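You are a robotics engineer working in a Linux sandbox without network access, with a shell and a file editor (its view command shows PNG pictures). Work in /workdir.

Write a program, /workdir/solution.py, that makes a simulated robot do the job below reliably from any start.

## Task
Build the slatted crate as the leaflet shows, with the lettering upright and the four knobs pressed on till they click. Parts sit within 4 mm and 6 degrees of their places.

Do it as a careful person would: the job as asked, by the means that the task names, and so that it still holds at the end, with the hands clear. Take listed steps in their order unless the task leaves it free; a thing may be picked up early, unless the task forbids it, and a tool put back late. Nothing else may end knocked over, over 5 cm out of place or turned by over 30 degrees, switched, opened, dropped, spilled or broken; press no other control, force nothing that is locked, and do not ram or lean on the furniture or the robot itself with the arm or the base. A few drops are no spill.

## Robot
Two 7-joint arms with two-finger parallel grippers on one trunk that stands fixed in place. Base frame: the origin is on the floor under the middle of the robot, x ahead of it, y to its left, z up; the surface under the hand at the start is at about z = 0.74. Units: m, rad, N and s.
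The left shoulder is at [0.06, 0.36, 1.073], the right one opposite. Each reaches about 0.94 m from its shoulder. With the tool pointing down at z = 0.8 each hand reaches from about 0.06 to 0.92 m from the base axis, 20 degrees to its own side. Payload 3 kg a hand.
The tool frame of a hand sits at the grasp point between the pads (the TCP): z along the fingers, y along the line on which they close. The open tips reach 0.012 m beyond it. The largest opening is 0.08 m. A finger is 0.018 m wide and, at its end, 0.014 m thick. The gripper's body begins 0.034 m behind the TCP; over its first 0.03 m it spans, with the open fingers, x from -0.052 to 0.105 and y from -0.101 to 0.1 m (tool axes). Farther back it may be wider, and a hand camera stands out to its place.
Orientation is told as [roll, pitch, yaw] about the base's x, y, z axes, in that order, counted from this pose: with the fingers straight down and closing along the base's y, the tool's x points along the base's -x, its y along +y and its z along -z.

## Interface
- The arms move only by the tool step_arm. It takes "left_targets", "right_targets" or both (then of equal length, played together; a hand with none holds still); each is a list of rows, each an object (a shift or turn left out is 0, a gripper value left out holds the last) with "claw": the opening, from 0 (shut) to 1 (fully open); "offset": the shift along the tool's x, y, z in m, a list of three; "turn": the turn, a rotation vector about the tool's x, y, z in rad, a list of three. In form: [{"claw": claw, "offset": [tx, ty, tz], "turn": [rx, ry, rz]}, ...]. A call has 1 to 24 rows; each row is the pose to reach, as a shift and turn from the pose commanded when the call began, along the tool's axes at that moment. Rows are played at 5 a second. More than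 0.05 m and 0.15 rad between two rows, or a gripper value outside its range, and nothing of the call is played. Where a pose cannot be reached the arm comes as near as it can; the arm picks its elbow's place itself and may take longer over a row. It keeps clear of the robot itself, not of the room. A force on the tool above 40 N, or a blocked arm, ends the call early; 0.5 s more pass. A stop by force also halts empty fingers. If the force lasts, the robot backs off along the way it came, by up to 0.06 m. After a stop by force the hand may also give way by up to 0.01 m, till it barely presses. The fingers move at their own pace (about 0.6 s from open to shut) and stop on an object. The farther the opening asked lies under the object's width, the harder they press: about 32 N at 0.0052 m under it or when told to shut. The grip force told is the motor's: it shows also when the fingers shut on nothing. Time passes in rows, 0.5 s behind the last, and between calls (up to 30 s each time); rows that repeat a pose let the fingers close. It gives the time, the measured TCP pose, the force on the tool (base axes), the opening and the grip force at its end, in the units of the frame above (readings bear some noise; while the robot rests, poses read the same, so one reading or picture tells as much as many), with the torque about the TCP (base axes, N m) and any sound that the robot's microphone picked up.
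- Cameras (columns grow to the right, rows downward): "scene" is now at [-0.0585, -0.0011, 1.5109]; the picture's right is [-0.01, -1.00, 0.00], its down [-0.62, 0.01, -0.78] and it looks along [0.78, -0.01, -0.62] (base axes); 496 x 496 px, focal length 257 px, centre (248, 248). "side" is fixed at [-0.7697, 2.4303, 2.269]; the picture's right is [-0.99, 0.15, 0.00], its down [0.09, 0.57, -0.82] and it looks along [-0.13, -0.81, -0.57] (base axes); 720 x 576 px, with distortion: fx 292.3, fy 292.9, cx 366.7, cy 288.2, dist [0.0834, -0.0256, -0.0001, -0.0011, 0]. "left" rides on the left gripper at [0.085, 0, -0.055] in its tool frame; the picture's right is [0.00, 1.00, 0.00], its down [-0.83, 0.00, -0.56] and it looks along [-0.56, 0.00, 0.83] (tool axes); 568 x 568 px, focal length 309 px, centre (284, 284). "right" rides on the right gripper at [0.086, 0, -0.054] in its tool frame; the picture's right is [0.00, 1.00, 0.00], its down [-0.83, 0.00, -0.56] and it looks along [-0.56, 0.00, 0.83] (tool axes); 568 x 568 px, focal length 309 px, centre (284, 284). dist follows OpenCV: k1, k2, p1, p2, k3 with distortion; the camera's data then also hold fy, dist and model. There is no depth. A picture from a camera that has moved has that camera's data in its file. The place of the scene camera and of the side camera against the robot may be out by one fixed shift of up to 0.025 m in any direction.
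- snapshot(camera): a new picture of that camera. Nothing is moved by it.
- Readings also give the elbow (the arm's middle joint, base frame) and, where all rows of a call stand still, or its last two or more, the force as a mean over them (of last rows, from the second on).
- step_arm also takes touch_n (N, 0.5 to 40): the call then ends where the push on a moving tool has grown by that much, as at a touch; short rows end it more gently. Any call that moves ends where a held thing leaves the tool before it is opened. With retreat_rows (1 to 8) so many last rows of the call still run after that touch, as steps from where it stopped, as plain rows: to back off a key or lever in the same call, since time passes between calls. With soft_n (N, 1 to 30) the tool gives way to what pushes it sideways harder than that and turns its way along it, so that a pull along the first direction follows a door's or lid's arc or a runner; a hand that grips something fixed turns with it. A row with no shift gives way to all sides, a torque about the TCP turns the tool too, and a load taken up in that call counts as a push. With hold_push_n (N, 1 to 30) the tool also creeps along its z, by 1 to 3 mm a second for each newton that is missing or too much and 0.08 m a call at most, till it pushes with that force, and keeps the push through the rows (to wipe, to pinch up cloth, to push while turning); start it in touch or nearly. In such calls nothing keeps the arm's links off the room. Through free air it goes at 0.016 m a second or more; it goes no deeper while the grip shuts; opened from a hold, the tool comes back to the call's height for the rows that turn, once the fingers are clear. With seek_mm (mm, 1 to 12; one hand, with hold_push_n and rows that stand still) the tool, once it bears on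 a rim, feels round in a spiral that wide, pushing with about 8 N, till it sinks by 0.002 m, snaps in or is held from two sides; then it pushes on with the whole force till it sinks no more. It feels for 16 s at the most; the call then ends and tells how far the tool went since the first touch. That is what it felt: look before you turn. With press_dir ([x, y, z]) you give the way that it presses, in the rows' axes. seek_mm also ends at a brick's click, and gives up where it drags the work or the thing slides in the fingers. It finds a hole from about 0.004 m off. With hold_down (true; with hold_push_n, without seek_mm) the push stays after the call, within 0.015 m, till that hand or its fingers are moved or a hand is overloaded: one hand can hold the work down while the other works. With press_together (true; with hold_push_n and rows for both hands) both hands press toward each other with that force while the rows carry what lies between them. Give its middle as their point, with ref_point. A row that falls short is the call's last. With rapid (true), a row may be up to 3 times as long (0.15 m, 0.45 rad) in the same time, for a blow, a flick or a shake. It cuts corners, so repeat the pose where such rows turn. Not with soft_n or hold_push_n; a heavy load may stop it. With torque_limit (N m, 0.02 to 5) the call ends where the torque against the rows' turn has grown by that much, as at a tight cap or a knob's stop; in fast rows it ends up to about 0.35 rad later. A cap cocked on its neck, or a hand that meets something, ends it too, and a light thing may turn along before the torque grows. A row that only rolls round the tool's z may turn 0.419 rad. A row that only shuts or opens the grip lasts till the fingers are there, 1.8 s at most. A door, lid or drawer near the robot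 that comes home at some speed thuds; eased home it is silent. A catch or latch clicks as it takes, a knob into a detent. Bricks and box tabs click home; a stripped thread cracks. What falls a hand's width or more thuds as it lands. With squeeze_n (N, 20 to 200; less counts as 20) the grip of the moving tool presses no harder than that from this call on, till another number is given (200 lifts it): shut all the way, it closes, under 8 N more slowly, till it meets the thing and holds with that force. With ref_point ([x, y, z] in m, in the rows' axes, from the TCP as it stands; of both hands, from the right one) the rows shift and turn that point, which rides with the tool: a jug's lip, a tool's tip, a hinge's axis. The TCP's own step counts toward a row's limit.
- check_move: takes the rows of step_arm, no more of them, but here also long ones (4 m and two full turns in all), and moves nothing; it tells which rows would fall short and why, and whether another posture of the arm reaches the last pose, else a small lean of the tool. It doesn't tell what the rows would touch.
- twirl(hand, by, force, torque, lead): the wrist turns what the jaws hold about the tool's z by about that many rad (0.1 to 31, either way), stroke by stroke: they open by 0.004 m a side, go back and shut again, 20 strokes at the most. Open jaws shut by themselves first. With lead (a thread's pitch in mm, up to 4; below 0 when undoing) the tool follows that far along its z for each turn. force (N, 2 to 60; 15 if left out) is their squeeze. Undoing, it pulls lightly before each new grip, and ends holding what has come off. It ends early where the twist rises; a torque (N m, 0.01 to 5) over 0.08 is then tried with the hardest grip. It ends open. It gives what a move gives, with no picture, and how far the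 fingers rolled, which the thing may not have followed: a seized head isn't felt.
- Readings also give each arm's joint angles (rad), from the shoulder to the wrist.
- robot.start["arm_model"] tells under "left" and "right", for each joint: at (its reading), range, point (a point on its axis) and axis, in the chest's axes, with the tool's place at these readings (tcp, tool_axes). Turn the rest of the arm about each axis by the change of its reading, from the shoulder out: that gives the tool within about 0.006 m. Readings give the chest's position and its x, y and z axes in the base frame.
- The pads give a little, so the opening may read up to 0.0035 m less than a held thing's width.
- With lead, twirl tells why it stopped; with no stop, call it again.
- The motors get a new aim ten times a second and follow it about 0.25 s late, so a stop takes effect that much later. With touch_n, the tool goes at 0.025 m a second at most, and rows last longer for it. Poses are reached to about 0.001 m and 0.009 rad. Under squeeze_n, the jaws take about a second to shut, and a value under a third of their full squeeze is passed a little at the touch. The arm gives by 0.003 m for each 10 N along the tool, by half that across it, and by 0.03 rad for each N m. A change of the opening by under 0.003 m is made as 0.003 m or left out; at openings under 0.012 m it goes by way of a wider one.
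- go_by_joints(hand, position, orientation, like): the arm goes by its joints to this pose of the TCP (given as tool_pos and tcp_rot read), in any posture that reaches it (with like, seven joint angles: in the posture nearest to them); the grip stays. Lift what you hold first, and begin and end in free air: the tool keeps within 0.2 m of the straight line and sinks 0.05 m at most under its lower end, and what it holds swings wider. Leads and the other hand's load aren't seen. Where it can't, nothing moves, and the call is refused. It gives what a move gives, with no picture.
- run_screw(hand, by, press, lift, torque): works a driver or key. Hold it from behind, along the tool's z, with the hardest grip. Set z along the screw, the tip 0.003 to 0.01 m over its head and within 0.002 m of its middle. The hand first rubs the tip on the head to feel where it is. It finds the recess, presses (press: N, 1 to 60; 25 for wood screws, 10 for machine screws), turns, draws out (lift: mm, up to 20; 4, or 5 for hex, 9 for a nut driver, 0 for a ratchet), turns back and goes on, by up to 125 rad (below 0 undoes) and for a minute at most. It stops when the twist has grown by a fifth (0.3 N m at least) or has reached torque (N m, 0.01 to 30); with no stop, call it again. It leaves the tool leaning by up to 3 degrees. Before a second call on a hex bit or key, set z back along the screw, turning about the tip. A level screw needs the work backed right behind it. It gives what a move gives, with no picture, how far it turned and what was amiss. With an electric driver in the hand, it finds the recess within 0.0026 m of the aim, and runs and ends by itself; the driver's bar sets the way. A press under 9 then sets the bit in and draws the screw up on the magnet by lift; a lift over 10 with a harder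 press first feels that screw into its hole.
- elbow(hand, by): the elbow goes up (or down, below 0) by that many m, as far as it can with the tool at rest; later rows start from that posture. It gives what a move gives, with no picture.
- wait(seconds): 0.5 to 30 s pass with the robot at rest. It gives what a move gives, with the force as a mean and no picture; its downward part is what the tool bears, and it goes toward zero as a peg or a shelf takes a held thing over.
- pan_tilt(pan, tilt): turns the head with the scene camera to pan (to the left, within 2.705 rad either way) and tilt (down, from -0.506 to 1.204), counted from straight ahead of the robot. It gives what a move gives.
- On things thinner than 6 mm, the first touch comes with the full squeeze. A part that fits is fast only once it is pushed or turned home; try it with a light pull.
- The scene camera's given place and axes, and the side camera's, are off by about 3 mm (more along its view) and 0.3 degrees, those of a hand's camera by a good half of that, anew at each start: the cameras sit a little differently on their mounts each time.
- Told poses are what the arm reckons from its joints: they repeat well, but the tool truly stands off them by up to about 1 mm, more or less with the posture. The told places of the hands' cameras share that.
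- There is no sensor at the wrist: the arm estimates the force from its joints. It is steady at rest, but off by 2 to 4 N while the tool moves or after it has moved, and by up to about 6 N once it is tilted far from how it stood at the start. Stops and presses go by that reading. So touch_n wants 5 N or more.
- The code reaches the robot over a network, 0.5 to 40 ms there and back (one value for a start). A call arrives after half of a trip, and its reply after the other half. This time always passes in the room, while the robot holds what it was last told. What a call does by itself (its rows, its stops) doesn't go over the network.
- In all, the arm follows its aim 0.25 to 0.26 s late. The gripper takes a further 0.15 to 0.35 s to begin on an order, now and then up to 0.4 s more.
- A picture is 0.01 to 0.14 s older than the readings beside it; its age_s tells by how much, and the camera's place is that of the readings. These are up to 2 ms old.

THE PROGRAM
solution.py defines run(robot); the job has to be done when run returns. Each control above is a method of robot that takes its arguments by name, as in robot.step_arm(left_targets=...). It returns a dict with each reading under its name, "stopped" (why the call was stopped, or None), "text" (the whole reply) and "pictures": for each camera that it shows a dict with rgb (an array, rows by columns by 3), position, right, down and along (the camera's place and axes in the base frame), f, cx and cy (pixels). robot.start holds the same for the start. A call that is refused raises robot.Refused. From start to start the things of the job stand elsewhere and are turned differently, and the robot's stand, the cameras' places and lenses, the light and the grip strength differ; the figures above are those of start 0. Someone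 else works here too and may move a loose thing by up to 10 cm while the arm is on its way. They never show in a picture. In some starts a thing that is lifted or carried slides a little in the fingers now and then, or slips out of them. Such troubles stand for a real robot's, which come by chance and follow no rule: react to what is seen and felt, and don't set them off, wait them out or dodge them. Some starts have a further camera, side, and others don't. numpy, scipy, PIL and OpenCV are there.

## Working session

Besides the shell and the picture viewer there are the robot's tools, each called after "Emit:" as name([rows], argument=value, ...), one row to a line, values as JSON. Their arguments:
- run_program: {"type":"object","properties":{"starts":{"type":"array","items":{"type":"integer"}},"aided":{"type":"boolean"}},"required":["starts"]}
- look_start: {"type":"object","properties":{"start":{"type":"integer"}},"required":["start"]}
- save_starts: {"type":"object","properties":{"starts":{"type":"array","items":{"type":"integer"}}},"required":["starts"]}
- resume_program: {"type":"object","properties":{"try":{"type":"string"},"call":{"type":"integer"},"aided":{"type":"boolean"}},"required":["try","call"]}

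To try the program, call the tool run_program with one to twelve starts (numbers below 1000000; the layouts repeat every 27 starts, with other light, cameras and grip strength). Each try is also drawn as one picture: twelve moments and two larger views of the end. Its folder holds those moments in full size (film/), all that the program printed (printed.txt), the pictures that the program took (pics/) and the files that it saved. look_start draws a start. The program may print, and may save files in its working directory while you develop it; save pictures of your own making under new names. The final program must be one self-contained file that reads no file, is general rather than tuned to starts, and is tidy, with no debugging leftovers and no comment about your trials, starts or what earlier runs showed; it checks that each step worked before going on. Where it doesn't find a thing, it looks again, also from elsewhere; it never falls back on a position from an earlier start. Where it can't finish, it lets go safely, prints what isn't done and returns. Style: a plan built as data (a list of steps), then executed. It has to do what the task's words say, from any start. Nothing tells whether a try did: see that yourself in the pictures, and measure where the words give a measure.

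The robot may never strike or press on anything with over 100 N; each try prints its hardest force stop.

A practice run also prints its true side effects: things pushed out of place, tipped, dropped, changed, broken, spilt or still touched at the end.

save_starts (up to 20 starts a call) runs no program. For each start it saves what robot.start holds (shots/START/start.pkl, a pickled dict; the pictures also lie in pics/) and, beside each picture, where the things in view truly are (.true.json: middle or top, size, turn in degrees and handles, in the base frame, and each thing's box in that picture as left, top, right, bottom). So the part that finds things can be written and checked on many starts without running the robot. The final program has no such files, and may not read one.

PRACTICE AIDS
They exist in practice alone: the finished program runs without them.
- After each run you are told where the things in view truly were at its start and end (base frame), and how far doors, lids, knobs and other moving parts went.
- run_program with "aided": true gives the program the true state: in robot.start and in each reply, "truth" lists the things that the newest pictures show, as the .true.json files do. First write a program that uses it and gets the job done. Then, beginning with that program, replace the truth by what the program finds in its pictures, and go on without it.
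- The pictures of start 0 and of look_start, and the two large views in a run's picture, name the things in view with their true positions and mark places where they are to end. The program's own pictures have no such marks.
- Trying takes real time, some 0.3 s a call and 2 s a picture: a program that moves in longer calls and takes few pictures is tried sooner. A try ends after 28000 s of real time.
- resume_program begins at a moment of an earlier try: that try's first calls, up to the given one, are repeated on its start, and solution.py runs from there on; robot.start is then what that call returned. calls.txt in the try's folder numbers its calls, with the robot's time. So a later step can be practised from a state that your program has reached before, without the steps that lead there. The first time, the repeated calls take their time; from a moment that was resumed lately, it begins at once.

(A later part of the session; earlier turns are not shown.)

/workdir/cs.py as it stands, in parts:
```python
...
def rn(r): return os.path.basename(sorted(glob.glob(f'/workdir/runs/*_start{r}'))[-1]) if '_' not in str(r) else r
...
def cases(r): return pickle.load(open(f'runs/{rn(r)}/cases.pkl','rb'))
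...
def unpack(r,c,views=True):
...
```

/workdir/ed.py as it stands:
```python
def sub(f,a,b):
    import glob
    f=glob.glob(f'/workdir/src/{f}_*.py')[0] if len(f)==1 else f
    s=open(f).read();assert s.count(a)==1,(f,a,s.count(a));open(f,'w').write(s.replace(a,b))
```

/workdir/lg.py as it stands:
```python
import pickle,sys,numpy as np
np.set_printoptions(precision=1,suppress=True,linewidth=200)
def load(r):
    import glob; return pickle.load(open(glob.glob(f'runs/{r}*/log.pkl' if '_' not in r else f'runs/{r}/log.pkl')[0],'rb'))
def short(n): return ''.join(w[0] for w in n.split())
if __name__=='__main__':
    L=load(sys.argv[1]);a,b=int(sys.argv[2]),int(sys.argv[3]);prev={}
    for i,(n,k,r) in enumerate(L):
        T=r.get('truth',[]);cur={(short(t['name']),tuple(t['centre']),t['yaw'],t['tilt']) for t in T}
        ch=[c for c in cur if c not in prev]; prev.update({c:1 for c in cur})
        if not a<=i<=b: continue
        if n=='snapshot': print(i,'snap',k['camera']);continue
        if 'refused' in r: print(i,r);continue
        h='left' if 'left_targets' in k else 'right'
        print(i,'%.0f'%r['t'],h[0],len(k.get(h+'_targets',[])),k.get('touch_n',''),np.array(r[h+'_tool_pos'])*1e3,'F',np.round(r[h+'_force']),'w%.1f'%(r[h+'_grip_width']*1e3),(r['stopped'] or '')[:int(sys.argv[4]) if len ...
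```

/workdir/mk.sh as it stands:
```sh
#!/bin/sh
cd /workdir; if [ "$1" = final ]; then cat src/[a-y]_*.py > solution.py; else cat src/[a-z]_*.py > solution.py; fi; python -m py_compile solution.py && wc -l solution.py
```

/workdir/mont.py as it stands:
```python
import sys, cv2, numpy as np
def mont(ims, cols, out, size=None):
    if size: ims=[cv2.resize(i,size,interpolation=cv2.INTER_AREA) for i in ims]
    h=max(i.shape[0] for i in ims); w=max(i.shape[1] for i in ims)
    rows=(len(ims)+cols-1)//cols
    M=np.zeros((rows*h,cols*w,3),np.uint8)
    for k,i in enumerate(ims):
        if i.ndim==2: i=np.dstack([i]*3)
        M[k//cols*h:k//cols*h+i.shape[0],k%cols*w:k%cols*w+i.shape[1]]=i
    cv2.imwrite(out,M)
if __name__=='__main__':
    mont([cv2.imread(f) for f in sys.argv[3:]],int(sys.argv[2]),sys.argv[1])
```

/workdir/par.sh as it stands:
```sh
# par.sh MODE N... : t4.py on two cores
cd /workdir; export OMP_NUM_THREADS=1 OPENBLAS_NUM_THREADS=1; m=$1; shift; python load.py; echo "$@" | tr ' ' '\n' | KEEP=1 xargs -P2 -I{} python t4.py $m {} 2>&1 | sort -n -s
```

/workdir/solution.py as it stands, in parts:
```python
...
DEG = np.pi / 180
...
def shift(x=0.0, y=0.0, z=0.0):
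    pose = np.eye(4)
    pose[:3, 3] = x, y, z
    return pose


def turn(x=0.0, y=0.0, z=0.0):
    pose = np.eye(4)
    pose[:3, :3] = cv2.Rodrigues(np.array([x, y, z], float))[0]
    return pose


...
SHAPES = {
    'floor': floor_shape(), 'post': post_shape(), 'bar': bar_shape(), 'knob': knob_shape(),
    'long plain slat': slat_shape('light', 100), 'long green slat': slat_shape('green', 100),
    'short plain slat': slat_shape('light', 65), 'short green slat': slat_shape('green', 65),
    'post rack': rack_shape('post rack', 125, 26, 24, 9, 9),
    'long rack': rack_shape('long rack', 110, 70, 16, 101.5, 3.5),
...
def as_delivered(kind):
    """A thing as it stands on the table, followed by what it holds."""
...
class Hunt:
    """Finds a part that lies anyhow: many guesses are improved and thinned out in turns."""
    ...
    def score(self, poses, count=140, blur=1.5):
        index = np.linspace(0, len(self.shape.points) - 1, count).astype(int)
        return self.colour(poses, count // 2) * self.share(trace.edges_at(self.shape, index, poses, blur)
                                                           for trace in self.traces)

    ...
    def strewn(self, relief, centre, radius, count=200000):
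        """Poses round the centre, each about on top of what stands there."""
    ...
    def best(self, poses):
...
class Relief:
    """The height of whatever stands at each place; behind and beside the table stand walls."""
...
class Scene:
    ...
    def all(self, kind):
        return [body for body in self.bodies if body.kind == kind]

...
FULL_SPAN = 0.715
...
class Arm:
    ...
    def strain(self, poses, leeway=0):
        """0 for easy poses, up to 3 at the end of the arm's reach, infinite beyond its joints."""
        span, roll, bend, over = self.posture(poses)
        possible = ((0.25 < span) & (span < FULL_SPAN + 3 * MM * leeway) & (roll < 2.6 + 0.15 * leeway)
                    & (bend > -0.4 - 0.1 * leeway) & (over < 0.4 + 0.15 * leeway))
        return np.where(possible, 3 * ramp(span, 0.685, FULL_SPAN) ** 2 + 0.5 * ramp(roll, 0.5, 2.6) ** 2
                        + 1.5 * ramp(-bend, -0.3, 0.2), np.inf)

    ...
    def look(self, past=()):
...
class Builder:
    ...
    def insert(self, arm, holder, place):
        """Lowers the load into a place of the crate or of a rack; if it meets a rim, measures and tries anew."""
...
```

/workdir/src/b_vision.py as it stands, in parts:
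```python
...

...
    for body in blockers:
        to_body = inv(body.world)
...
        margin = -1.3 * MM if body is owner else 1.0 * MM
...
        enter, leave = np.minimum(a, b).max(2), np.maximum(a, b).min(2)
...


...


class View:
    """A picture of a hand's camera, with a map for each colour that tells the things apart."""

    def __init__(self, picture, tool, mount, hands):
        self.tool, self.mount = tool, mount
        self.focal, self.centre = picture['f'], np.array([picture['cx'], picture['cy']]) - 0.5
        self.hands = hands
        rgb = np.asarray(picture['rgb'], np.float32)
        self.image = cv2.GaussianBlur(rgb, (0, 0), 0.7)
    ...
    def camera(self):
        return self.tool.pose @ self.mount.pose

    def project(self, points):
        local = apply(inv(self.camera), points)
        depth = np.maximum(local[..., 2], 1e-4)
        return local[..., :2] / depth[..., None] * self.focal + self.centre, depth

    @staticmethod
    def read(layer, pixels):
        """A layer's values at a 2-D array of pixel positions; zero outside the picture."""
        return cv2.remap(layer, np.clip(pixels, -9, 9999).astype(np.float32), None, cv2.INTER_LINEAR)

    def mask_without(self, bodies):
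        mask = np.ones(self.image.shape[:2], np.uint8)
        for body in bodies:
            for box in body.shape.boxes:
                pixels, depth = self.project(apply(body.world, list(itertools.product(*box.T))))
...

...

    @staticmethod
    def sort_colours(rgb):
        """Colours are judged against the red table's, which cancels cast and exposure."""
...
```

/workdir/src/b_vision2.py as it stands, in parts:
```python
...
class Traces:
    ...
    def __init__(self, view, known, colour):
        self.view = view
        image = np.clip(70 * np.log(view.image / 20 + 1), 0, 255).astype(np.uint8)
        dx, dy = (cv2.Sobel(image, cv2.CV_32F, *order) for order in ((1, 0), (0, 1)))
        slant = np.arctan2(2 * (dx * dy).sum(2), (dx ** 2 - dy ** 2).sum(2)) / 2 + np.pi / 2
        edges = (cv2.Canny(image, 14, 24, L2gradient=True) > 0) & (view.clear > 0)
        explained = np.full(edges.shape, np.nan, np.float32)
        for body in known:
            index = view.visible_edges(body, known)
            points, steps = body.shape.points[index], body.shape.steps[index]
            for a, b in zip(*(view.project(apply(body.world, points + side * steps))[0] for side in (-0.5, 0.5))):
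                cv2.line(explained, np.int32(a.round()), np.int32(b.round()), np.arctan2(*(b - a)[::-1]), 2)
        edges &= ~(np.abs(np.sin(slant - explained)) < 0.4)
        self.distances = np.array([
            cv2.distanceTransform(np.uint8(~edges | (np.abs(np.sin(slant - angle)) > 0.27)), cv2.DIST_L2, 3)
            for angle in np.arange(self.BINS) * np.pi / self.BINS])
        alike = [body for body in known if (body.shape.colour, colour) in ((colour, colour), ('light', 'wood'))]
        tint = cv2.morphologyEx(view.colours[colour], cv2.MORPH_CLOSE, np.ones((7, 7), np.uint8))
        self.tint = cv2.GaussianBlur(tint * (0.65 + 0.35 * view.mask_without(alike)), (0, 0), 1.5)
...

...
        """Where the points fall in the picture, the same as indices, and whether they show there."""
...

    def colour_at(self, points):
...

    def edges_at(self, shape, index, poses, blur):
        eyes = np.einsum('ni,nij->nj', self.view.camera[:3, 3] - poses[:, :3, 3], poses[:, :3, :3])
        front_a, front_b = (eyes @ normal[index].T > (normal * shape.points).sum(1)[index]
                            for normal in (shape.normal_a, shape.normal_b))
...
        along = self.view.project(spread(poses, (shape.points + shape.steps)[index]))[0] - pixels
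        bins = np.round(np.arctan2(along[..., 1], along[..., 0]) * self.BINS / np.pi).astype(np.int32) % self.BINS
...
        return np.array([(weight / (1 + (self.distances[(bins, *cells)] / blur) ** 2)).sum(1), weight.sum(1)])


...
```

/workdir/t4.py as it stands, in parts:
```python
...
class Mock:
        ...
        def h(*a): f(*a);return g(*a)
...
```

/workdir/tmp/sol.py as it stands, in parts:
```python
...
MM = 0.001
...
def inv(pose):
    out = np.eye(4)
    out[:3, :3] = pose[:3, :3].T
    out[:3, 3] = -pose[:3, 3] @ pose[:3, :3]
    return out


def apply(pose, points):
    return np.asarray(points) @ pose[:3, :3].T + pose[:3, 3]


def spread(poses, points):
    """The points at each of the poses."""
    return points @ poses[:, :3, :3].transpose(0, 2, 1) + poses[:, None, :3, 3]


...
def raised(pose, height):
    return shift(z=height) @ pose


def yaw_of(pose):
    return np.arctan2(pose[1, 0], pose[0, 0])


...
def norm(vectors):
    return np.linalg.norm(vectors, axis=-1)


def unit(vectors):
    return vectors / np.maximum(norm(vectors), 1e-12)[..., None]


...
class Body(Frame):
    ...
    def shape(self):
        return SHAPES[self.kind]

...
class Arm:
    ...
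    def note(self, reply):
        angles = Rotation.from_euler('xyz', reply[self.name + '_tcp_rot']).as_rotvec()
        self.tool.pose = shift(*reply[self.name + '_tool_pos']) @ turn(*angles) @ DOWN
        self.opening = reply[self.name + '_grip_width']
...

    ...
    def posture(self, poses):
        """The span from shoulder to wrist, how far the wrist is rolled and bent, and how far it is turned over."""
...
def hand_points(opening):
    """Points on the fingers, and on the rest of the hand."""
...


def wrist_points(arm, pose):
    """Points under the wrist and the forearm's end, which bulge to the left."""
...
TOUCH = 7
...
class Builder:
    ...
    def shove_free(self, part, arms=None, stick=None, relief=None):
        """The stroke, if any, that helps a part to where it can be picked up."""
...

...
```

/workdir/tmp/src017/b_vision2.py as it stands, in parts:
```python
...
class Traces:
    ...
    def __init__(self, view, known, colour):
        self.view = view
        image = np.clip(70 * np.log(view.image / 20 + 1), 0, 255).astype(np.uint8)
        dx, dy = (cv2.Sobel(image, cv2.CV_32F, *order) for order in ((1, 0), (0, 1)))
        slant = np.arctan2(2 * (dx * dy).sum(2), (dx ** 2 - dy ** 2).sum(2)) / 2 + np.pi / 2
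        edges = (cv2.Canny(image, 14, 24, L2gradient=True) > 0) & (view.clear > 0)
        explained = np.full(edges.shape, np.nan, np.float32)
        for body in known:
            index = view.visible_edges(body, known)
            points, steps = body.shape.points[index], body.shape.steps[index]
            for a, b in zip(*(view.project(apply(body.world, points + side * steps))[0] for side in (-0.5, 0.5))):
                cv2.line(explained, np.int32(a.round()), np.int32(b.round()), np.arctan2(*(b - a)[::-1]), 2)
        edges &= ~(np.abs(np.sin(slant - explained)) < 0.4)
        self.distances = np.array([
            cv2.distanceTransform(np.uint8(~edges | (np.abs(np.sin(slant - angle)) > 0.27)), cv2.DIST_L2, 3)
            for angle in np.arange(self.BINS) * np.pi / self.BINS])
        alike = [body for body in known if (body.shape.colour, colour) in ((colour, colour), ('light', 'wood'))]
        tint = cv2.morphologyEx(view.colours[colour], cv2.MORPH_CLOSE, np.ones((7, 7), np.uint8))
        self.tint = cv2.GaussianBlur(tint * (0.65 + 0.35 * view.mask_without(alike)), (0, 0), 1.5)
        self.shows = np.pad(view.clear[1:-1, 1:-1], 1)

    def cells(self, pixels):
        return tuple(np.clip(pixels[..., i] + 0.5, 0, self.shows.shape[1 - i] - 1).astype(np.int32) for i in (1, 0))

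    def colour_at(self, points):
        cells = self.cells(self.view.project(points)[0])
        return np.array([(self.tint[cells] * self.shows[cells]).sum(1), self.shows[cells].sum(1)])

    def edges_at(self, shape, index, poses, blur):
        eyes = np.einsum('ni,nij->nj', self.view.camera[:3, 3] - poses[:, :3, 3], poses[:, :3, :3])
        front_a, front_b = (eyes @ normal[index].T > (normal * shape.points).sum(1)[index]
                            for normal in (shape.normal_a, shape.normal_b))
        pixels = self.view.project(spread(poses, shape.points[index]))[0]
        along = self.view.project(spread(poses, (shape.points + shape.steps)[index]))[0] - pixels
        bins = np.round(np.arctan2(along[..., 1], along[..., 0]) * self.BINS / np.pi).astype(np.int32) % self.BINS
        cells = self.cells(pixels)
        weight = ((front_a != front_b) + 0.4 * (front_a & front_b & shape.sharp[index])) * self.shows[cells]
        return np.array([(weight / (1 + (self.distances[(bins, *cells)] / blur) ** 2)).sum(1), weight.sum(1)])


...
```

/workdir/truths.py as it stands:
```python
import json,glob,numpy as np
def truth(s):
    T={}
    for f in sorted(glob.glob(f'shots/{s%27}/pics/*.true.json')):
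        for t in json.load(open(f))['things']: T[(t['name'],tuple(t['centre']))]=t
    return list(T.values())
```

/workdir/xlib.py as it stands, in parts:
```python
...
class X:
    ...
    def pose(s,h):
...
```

```bash
cd /workdir && python - <<'E'
from ed import sub
V='/workdir/src/b_vision.py';W='/workdir/src/b_vision2.py'
s=open(V).read();a=s.index('def out_of_sight');b=s.index('class View:')
s=s[:a]+'''def first_hits(eye, rays, blockers, owner=None):
    """At what share of its length each ray meets a blocker, or comes so near that edges would mix."""
    shares = np.full(len(rays), np.inf)
    for body in blockers:
        to_body = inv(body.world)
        origin, local = apply(to_body, eye), rays @ to_body[:3, :3].T
        local[np.abs(local) < 1e-9] = 1e-9
        margin = -1.3 * MM if body is owner else 1.0 * MM
        low, high = body.shape.boxes[:, 0] - margin - origin, body.shape.boxes[:, 1] + margin - origin
        a, b = low[:, None] / local, high[:, None] / local
        enter, leave = np.minimum(a, b).max(2), np.maximum(a, b).min(2)
        shares = np.minimum(shares, np.where((enter < leave) & (leave > 0), enter, np.inf).min(0))
    return shares


def out_of_sight(eye, points, blockers, owner=None):
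    return first_hits(eye, points - eye, blockers, owner) < 1 - 2 * MM / norm(points - eye)


'''+s[b:]
open(V,'w').write(s)
sub(V,'''    @staticmethod
    def sort_colours(''','''    def depths(self, bodies, step=4):
        """How far off the nearest of the bodies is at each pixel."""
        height, width = self.image.shape[:2]
        pixels = np.dstack(np.meshgrid(np.arange(0, width, step), np.arange(0, height, step))) + (step - 1) / 2
        rays = np.dstack([(pixels - self.centre) / self.focal, np.ones(pixels.shape[:2])]) @ self.camera[:3, :3].T
        depths = first_hits(self.camera[:3, 3], rays.reshape(-1, 3), bodies).reshape(pixels.shape[:2])
        return np.minimum(depths, 9).repeat(step, 0).repeat(step, 1)[:height, :width]

    @staticmethod
    def sort_colours(''')
sub(W,"""        self.shows = np.pad(view.clear[1:-1, 1:-1], 1)

    def cells(self, pixels):
        return tuple(np.clip(pixels[..., i] + 0.5, 0, self.shows.shape[1 - i] - 1).astype(np.int32) for i in (1, 0))

    def colour_at(self, points):
        cells = self.cells(self.view.project(points)[0])
        return np.array([(self.tint[cells] * self.shows[cells]).sum(1), self.shows[cells].sum(1)])
""","""        self.sight = (view.depths(known) + 8 * MM) * np.pad(view.clear[1:-1, 1:-1], 1)

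    def pixels(self, points):
        \"\"\"Where the points fall in the picture, the same as indices, and whether they show there.\"\"\"
        pixels, depth = self.view.project(points)
        cells = tuple(np.clip(pixels[..., i] + 0.5, 0, self.sight.shape[1 - i] - 1).astype(np.int32) for i in (1, 0))
        return pixels, cells, depth < self.sight[cells]

    def colour_at(self, points):
        _, cells, shows = self.pixels(points)
        return np.array([(self.tint[cells] * shows).sum(1), shows.sum(1)])
""")
sub(W,"""        pixels = self.view.project(spread(poses, shape.points[index]))[0]
""","""        pixels, cells, shows = self.pixels(spread(poses, shape.points[index]))
""")
sub(W,"""        cells = self.cells(pixels)
        weight = ((front_a != front_b) + 0.4 * (front_a & front_b & shape.sharp[index])) * self.shows[cells]
""","""        weight = ((front_a != front_b) + 0.4 * (front_a & front_b & shape.sharp[index])) * shows
""")
E
python load.py; sed -n 88,300p src/b_vision.py | sed -n 1,135p
```

```text
        tinted = ramp(warm, 0.05, 0.12)
        green = cv2.morphologyEx(ramp(-red, 0.25, 0.6) * ramp(warm, -0.07, 0.02), cv2.MORPH_CLOSE, np.ones((7, 7)))
        wood = tinted * ramp(red, -0.2, 0.05)
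        maps = {'green': green, 'wood': wood, 'light': wood * ramp(bright, 0.0, 0.45),
                'table': (1 - tinted) * ramp(red, 0.25, 0.5), 'part': np.maximum(green, wood),
                'white': (1 - tinted) * ramp(-red, -0.4, -0.2) * ramp(bright, 0.2, 0.6)}
        return {name: layer.astype(np.float32) for name, layer in maps.items()}

    def hidden(self, points, blockers, owner=None):
        if len(points) == 0 or len(blockers) == 0:
            return np.zeros(len(points), bool)
        pixels, depth = self.project(points)
        corners, corner_depth = self.project(np.array([apply(body.world, body.shape.corners) for body in blockers]))
        overlap = (corners.min(1) < pixels.max(0) + 4) & (corners.max(1) > pixels.min(0) - 4)
        near = itertools.compress(blockers, overlap.all(1) & (corner_depth.min(1) < depth.max()))
        return out_of_sight(self.camera[:3, 3], points, near, owner)

    def visible_edges(self, body, blockers):
        """Indices of the body's edge points that should show in this picture."""
        shape = body.shape
        towards = apply(inv(body.world), self.camera[:3, 3]) - shape.points
        front_a, front_b = (towards * shape.normal_a).sum(1) > 0, (towards * shape.normal_b).sum(1) > 0
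        points = apply(body.world, shape.points)
        pixels, _ = self.project(points)
        inside = ((pixels > 8) & (pixels < np.array(self.image.shape[1::-1]) - 9)).all(1)
        index = np.flatnonzero(((front_a != front_b) | (front_a & shape.sharp)) & inside)
        return index[~self.hidden(points[index], list(blockers) + self.hands, body)]

    def seek_edges(self, pixels, across, reach):
        """For each point: how far across lies the likeliest edge (pixels), and its contrast."""
        offsets = np.arange(-2 * reach - 1.5, 2 * reach + 1.6, 0.5)
        line = pixels[:, None] + offsets[:, None] * across[:, None]
        along = across[:, None, ::-1] * [1, -1]
        profile = sum(self.read(self.image, line + side * along) for side in (-1.5, 0, 1.5)) / 3
        slope = norm(profile[:, 2:] - profile[:, :-2])
        left, here, right = slope[:, :-2], slope[:, 1:-1], slope[:, 2:]
        place = offsets[2:-2] + 0.25 * (right - left) / np.maximum(2 * here - left - right, 1e-6)
        contrast = here / (norm(profile[:, 2:-2]) + 40) * ((here > left) & (here >= right))
        best = np.argmax(contrast / (contrast + 0.1) * np.exp(-0.5 * (offsets[2:-2] / reach) ** 2), 1)
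        rows = np.arange(len(pixels))
        return np.clip(place[rows, best], -99, 99), contrast[rows, best]


# ---------------------------------------------------------------- fitting shapes to pictures

# How far edges are sought in the rounds of a fit, in pixels.
COARSE, FINE = (4, 2.5, 1.5, 1, 1), (1.5, 1, 1)


def slack(moves, turns):
    """How far a pose may be off: mm along and degrees about each of its own axes."""
    return np.r_[np.broadcast_to(moves, 3) * MM, np.broadcast_to(turns, 3) * DEG]


def match_edges(view, body, index, reach):
    """Edge points, their misfit in pixels, its change as they move, their weight and contrast."""
    pose, camera = body.world, view.camera
    points = apply(pose, body.shape.points[index])
    pixels, depth = view.project(points)
    along = view.project(points + body.shape.steps[index] @ pose[:3, :3].T)[0] - pixels
    across = unit(along)[:, ::-1] * [1, -1]
    misfit, contrast = view.seek_edges(pixels, across, reach)
    change = np.c_[across * view.focal, -(across * (pixels - view.centre)).sum(1)] / depth[:, None]
    weight = np.minimum(norm(along) / 6, 0.8) * np.minimum(depth / 0.17, 1) ** 2  # close up, edges look rounded
    return points, misfit, change @ camera[:3, :3].T, weight, contrast


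def fit(views, bodies, free, blockers=(), reaches=COARSE):
    """Moves the free frames ({frame: slack}) till the bodies' edges lie on those in the pictures."""
    column = {frame: slice(6 * i, 6 * i + 6) for i, frame in enumerate(free)}
    begun = {frame: frame.pose for frame in free}
    stiffness = np.concatenate(list(free.values())) ** -2.0
    blockers = list(dict.fromkeys([*bodies, *blockers]))
    seen = []
    for stage, reach in enumerate(np.repeat(reaches, 2)):
        if stage % 6 == 0:
            seen = [(view, body, view.visible_edges(body, blockers)) for view in views for body in bodies]
        drift = np.concatenate([to_twist(inv(begun[frame]) @ frame.pose) for frame in free])
        normal, pull = np.diag(stiffness), -stiffness * drift
        for view, body, index in seen:
            if len(index) == 0:
                continue
            points, misfit, change, weight, contrast = match_edges(view, body, index, reach)
            weight = weight * ramp(contrast, 0.008, 0.06) / (1 + (misfit / (0.5 * reach)) ** 2) ** 2
            jacobian = np.zeros((len(index), len(pull)))
            movers = [(frame, frame.world, 1) for frame in body.chain()]
            for frame, pose, sign in movers + [(view.tool, view.tool.pose, -1), (view.mount, view.camera, -1)]:
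                if frame in column:
                    lever = np.cross(points - pose[:3, 3], change)
                    jacobian[:, column[frame]] += sign * np.c_[change @ pose[:3, :3], lever @ pose[:3, :3]]
            normal += jacobian.T @ (jacobian * weight[:, None])
            pull += jacobian.T @ (weight * misfit)
        step = np.linalg.solve(normal, pull)
        for frame in free:
            frame.pose = frame.pose @ from_twist(step[column[frame]])


def edge_support(views, bodies, blockers=()):
    """The share of the bodies' visible edges that show where they should; less if one of many pictures has them all."""
    blockers = list(dict.fromkeys([*bodies, *blockers]))
    found, expected = 0.0, dict.fromkeys(views, 0.0)
    for view, body in itertools.product(views, bodies):
        index = view.visible_edges(body, blockers)
        if len(index):
            _, misfit, _, weight, contrast = match_edges(view, body, index, 1)
            found += (weight * (np.abs(misfit) < 1) * ramp(contrast, 0.01, 0.03)).sum()
            expected[view] += weight.sum()
    total = sum(expected.values())
    return found / (1 + total + (len(views) > 2) * max(0, 5 * max(expected.values()) - 4 * total))


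def colour_support(views, body, blockers=()):
    """The share of the body's bulk that has its colour in the pictures; None if none of it shows."""
    shape = body.shape
    points = apply(body.world, shape.core)
    others = [other for other in blockers if other is not body]
    found = expected = 0.0
    for view in views:
        pixels = view.project(points)[0][None]
        shows = view.read(view.clear, pixels)[0] * ~view.hidden(points, others)
        found += (shows * view.read(view.colours[shape.colour.replace('light', 'wood')], pixels)[0]).sum()
        expected += shows.sum()
    return found / expected if expected > 0.08 * len(points) else None


# ---------------------------------------------------------------- finding things on the table

class Overview:
    """Pictures laid over each other as seen from above, without the things that are known already."""

    CELL = 3 * MM
    ORIGIN = np.array([0.36, -0.78])
    SIZE = (250, 540)

    def __init__(self, views, known=()):
```

```bash
cd /workdir && python - <<'E'
from ed import sub
sub('d',"""        possible = ((0.25 < span) & (span < FULL_SPAN + 3 * MM * leeway) & (roll < 2.6 + 0.15 * leeway)
                    & (bend > -0.4 - 0.1 * leeway) & (over < 0.4 + 0.15 * leeway))
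""","""        possible = ((0.26 - 0.02 * leeway < span) & (span < FULL_SPAN + 3 * MM * leeway) & (roll < 2.6 + 0.15 * leeway)
                    & (bend > -0.4 - 0.1 * leeway) & (over < 0.4 + 0.15 * leeway))
""")
sub('e',"""            if np.isfinite(arm.strain(np.array([*up, *across, *down]), leeway=1)).all():
""","""            poses = np.array([*up, *across, *down])
            getting_out = np.isinf(arm.strain(arm.aim, 1)) & (norm(poses[:, :3, 3] - arm.aim[:3, 3]) < 0.05)
            if np.isfinite(arm.strain(poses, leeway=1 + 3 * getting_out)).all():
""")
E
sh mk.sh && awk 'length>120{print FILENAME": "FNR}' src/[a-y]*.py; python load.py; sh par.sh l 5 22; cat tmp/drops2.py >> solution.py; python - <<'E'
# quick check of the new picture code on a saved start
import sys;sys.path.insert(0,'/workdir')
from load import *
st=pickle.load(open('/workdir/shots/0/start.pkl','rb'))
class R:
    start=st
    class Refused(Exception): pass
    def snapshot(s,camera): return st
B=Builder(R());V=[a.look() for a in B.arms]
k=as_delivered('post rack');k[0].pose=shift(.774,-.251,.74)@turn(z=-89*DEG)
t=time.time();h=Hunt(V,SHAPES['bar'],k);print(time.time()-t)
P=h.best(h.strewn(Relief(k,None),np.array([.65,-.22,.75]),.15));print(P[:,:3,3]*1e3,h.score(P),time.time()-t)
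E
```

```text
2531 solution.py
5 [f -80,-10,7°] [s -16,0,-8°] | 249 t17
22 >b >k >k >k [f -50,-130,83°] [s -60,-40,60°] [s -40,0,24°] sgs:l1.3/2.4 sgs:l0.7/2.6 | 301 t16
0.2974555492401123
[[723.06  44.52 755.9 ]
 [676.75  44.48 756.87]
 [677.2   46.61 763.76]
 [702.88  41.37 761.8 ]
 [669.24  11.04 766.17]
 [728.24 -67.44 755.49]] [0.53 0.52 0.43 0.43 0.43 0.43] 2.6276862621307373
```

Emit:
run_program(starts=[0,5,11,16], aided=true)

```text
start 0: the program ran to its end; ended at 1071 s after 505 calls; force stops 0; side effects: none; picture: runs/031_start0/film.png
truly, at the start (base frame, m): slatted crate floor middle [0.729, 0.048, 0.752], turned -92.0 degrees; corner post middle [0.773, -0.152, 0.81], turned -89.0 degrees; corner post middle [0.774, -0.218, 0.81], turned -89.0 degrees; corner post middle [0.775, -0.284, 0.81], turned -89.0 degrees; corner post middle [0.775, -0.35, 0.81], turned -89.0 degrees; long plain slat middle [0.578, 0.348, 0.766], turned -101.0 degrees; long plain slat middle [0.615, 0.341, 0.766], turned -101.0 degrees; long green slat middle [0.653, 0.334, 0.766], turned -101.0 degrees; long green slat middle [0.69, 0.327, 0.766], turned -101.0 degrees; short plain slat middle [0.76, 0.385, 0.766], turned -85.0 degrees; short plain slat middle [0.797, 0.389, 0.766], turned -85.0 degrees; short green slat middle [0.835, 0.392, 0.766], turned -85.0 degrees; short green slat middle [0.873, 0.396, 0.766], turned -85.0 degrees; carrying bar middle [0.594, -0.412, 0.746], turned 42.0 degrees; carrying bar middle [0.661, -0.202, 0.746], turned -92.0 degrees; post knob middle [0.596, 0.113, 0.75], turned -15.0 degrees
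truly, at the end (base frame, m): slatted crate floor middle [0.618, 0.002, 0.752], turned -84.0 degrees; corner post middle [0.557, -0.114, 0.81], turned -84.0 degrees; corner post middle [0.533, 0.101, 0.81], turned -84.0 degrees; corner post middle [0.702, -0.097, 0.81], turned -83.0 degrees; corner post middle [0.679, 0.117, 0.81], turned 6.0 degrees; long plain slat middle [0.691, 0.01, 0.786], turned -84.0 degrees; long plain slat middle [0.545, -0.006, 0.786], turned -84.0 degrees; long green slat middle [0.691, 0.01, 0.83], turned -84.0 degrees; long green slat middle [0.546, -0.006, 0.83], turned -84.0 degrees; short plain slat middle [0.631, -0.105, 0.786], turned -174.0 degrees; short plain slat middle [0.607, 0.109, 0.786], turned 6.0 degrees; short green slat middle [0.606, 0.109, 0.83], turned 7.0 degrees; short green slat middle [0.63, -0.106, 0.83], turned 6.0 degrees; carrying bar middle [0.594, -0.412, 0.746], turned 42.0 degrees; carrying bar middle [0.621, -0.3, 0.746], turned -150.0 degrees; post knob middle [0.672, 0.574, 0.75], turned 15.0 degrees
fit post 4: the post slipped out of the fingers
fit long plain slat 1: the long plain slat slipped out of the fingers
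fit long plain slat 2: the long plain slat slipped out of the fingers
fit short plain slat 1: the short plain slat slipped out of the fingers
fit short plain slat 2: the short plain slat slipped out of the fingers
fit long green slat 1: the long green slat slipped out of the fingers
fit long green slat 1: the long green slat slipped out of the fingers
fit short green slat 1: the short green slat slipped out of the fingers
The crate is built.

start 5: the program ran to its end; ended at 1035 s after 490 calls; force stops 0; side effects: none; picture: runs/031_start5/film.png
truly, at the start (base frame, m): slatted crate floor middle [0.705, 0.078, 0.752], turned -91.0 degrees; corner post middle [0.757, -0.181, 0.81], turned -96.0 degrees; corner post middle [0.75, -0.246, 0.81], turned -96.0 degrees; corner post middle [0.743, -0.312, 0.81], turned -96.0 degrees; corner post middle [0.736, -0.378, 0.81], turned -96.0 degrees; long plain slat middle [0.566, 0.339, 0.766], turned -93.0 degrees; long plain slat middle [0.604, 0.337, 0.766], turned -93.0 degrees; long green slat middle [0.642, 0.334, 0.766], turned -93.0 degrees; long green slat middle [0.68, 0.332, 0.766], turned -93.0 degrees; short plain slat middle [0.743, 0.388, 0.766], turned -91.0 degrees; short plain slat middle [0.781, 0.387, 0.766], turned -91.0 degrees; short green slat middle [0.819, 0.386, 0.766], turned -91.0 degrees; short green slat middle [0.857, 0.386, 0.766], turned -91.0 degrees; carrying bar middle [0.662, -0.273, 0.746], turned -89.0 degrees; carrying bar middle [0.617, -0.18, 0.746], turned 90.0 degrees; post knob middle [0.691, -0.089, 0.75], turned -88.0 degrees
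truly, at the end (base frame, m): slatted crate floor middle [0.626, 0.071, 0.752], turned -83.0 degrees; corner post middle [0.566, -0.045, 0.81], turned -83.0 degrees; corner post middle [0.541, 0.169, 0.81], turned -84.0 degrees; corner post middle [0.711, -0.028, 0.81], turned -83.0 degrees; corner post middle [0.686, 0.187, 0.81], turned -173.0 degrees; long plain slat middle [0.699, 0.079, 0.786], turned -83.0 degrees; long plain slat middle [0.553, 0.062, 0.786], turned -83.0 degrees; long green slat middle [0.553, 0.061, 0.83], turned -84.0 degrees; long green slat middle [0.698, 0.079, 0.83], turned -83.0 degrees; short plain slat middle [0.638, -0.037, 0.786], turned -173.0 degrees; short plain slat middle [0.613, 0.178, 0.786], turned 7.0 degrees; short green slat middle [0.614, 0.178, 0.83], turned 7.0 degrees; short green slat middle [0.638, -0.036, 0.83], turned -173.0 degrees; carrying bar middle [0.662, -0.273, 0.746], turned -89.0 degrees; carrying bar middle [0.617, -0.18, 0.746], turned 90.0 degrees; post knob middle [0.691, -0.089, 0.75], turned -88.0 degrees
fit long plain slat 1: the long plain slat slipped out of the fingers
fit long plain slat 2: the long plain slat slipped out of the fingers
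fit short plain slat 1: the short plain slat slipped out of the fingers
fit short plain slat 2: the short plain slat slipped out of the fingers
fit long green slat 1: the long green slat slipped out of the fingers
fit long green slat 1: the long green slat slipped out of the fingers
fit short green slat 1: the short green slat slipped out of the fingers
The crate is built.

start 11: the program ran to its end; ended at 1046 s after 477 calls; force stops 1, the hardest at 40 N; side effects: none; picture: runs/031_start11/film.png
truly, at the start (base frame, m): slatted crate floor middle [0.702, 0.06, 0.752], turned -97.0 degrees; corner post middle [0.796, -0.166, 0.81], turned -90.0 degrees; corner post middle [0.796, -0.232, 0.81], turned -90.0 degrees; corner post middle [0.796, -0.298, 0.81], turned -90.0 degrees; corner post middle [0.796, -0.364, 0.81], turned -90.0 degrees; long plain slat middle [0.566, 0.361, 0.766], turned -86.0 degrees; long plain slat middle [0.604, 0.363, 0.766], turned -86.0 degrees; long green slat middle [0.642, 0.365, 0.766], turned -86.0 degrees; long green slat middle [0.68, 0.368, 0.766], turned -86.0 degrees; short plain slat middle [0.782, 0.355, 0.766], turned -74.0 degrees; short plain slat middle [0.819, 0.365, 0.766], turned -74.0 degrees; short green slat middle [0.855, 0.376, 0.766], turned -74.0 degrees; short green slat middle [0.892, 0.386, 0.766], turned -74.0 degrees; carrying bar middle [0.686, -0.22, 0.746], turned 48.0 degrees; carrying bar middle [0.672, -0.442, 0.746], turned -179.0 degrees; post knob middle [0.653, -0.328, 0.75], turned -109.0 degrees
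truly, at the end (base frame, m): slatted crate floor middle [0.611, -0.006, 0.752], turned -89.0 degrees; corner post middle [0.682, 0.103, 0.81], turned 1.0 degrees; corner post middle [0.541, -0.116, 0.81], turned -89.0 degrees; corner post middle [0.537, 0.1, 0.81], turned -89.0 degrees; corner post middle [0.687, -0.113, 0.81], turned 1.0 degrees; long plain slat middle [0.685, -0.005, 0.786], turned -89.0 degrees; long plain slat middle [0.539, -0.008, 0.786], turned -89.0 degrees; long green slat middle [0.684, -0.005, 0.83], turned -89.0 degrees; long green slat middle [0.538, -0.008, 0.83], turned -89.0 degrees; short plain slat middle [0.609, 0.102, 0.786], turned -179.0 degrees; short plain slat middle [0.613, -0.114, 0.786], turned 1.0 degrees; short green slat middle [0.613, -0.114, 0.83], turned 1.0 degrees; short green slat middle [0.609, 0.101, 0.83], turned 1.0 degrees; carrying bar middle [0.686, -0.22, 0.746], turned 48.0 degrees; carrying bar middle [0.672, -0.442, 0.746], turned -179.0 degrees; post knob middle [0.653, -0.328, 0.75], turned -109.0 degrees
fit long plain slat 1: the long plain slat slipped out of the fingers
fit long plain slat 2: the long plain slat slipped out of the fingers
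fit short plain slat 1: the short plain slat slipped out of the fingers
fit short plain slat 1: the short plain slat is not where it was
fit short plain slat 1: the short plain slat slipped out of the fingers
fit long green slat 1: the long green slat slipped out of the fingers
fit short green slat 1: the short green slat slipped out of the fingers
The crate is built.

start 16: the program ran to its end; ended at 881 s after 414 calls; force stops 0; side effects: none; picture: runs/031_start16/film.png
truly, at the start (base frame, m): slatted crate floor middle [0.678, 0.027, 0.752], turned -8.0 degrees; corner post middle [0.796, -0.216, 0.81], turned -90.0 degrees; corner post middle [0.796, -0.282, 0.81], turned -90.0 degrees; corner post middle [0.796, -0.348, 0.81], turned -90.0 degrees; corner post middle [0.796, -0.414, 0.81], turned -90.0 degrees; long plain slat middle [0.585, 0.325, 0.766], turned -84.0 degrees; long plain slat middle [0.623, 0.329, 0.766], turned -84.0 degrees; long green slat middle [0.661, 0.333, 0.766], turned -84.0 degrees; long green slat middle [0.699, 0.337, 0.766], turned -84.0 degrees; short plain slat middle [0.799, 0.306, 0.766], turned -75.0 degrees; short plain slat middle [0.835, 0.316, 0.766], turned -75.0 degrees; short green slat middle [0.872, 0.325, 0.766], turned -75.0 degrees; short green slat middle [0.909, 0.335, 0.766], turned -75.0 degrees; carrying bar middle [0.665, -0.423, 0.746], turned 70.0 degrees; carrying bar middle [0.616, -0.187, 0.746], turned 172.0 degrees; post knob middle [0.59, -0.124, 0.75], turned -169.0 degrees
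truly, at the end (base frame, m): slatted crate floor middle [0.638, 0.012, 0.752], turned 1.0 degrees; corner post middle [0.746, 0.087, 0.81], turned -89.0 degrees; corner post middle [0.531, -0.063, 0.81], turned -90.0 degrees; corner post middle [0.529, 0.083, 0.81], turned -90.0 degrees; corner post middle [0.747, -0.06, 0.81], turned 1.0 degrees; long plain slat middle [0.639, -0.061, 0.786], turned 1.0 degrees; long plain slat middle [0.638, 0.085, 0.786], turned 1.0 degrees; long green slat middle [0.639, -0.062, 0.83], turned 1.0 degrees; long green slat middle [0.637, 0.084, 0.83], turned 1.0 degrees; short plain slat middle [0.746, 0.014, 0.786], turned -89.0 degrees; short plain slat middle [0.53, 0.01, 0.786], turned -89.0 degrees; short green slat middle [0.747, 0.013, 0.83], turned -89.0 degrees; short green slat middle [0.53, 0.01, 0.83], turned 91.0 degrees; carrying bar middle [0.665, -0.423, 0.746], turned 70.0 degrees; carrying bar middle [0.616, -0.187, 0.746], turned 172.0 degrees; post knob middle [0.59, -0.124, 0.75], turned -169.0 degrees
fit long plain slat 1: the long plain slat slipped out of the fingers
fit long plain slat 2: the long plain slat slipped out of the fingers
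fit short plain slat 1: the short plain slat slipped out of the fingers
fit short plain slat 2: the short plain slat slipped out of the fingers
fit long green slat 1: the long green slat slipped out of the fingers
fit short green slat 1: the short green slat slipped out of the fingers
The crate is built.
```

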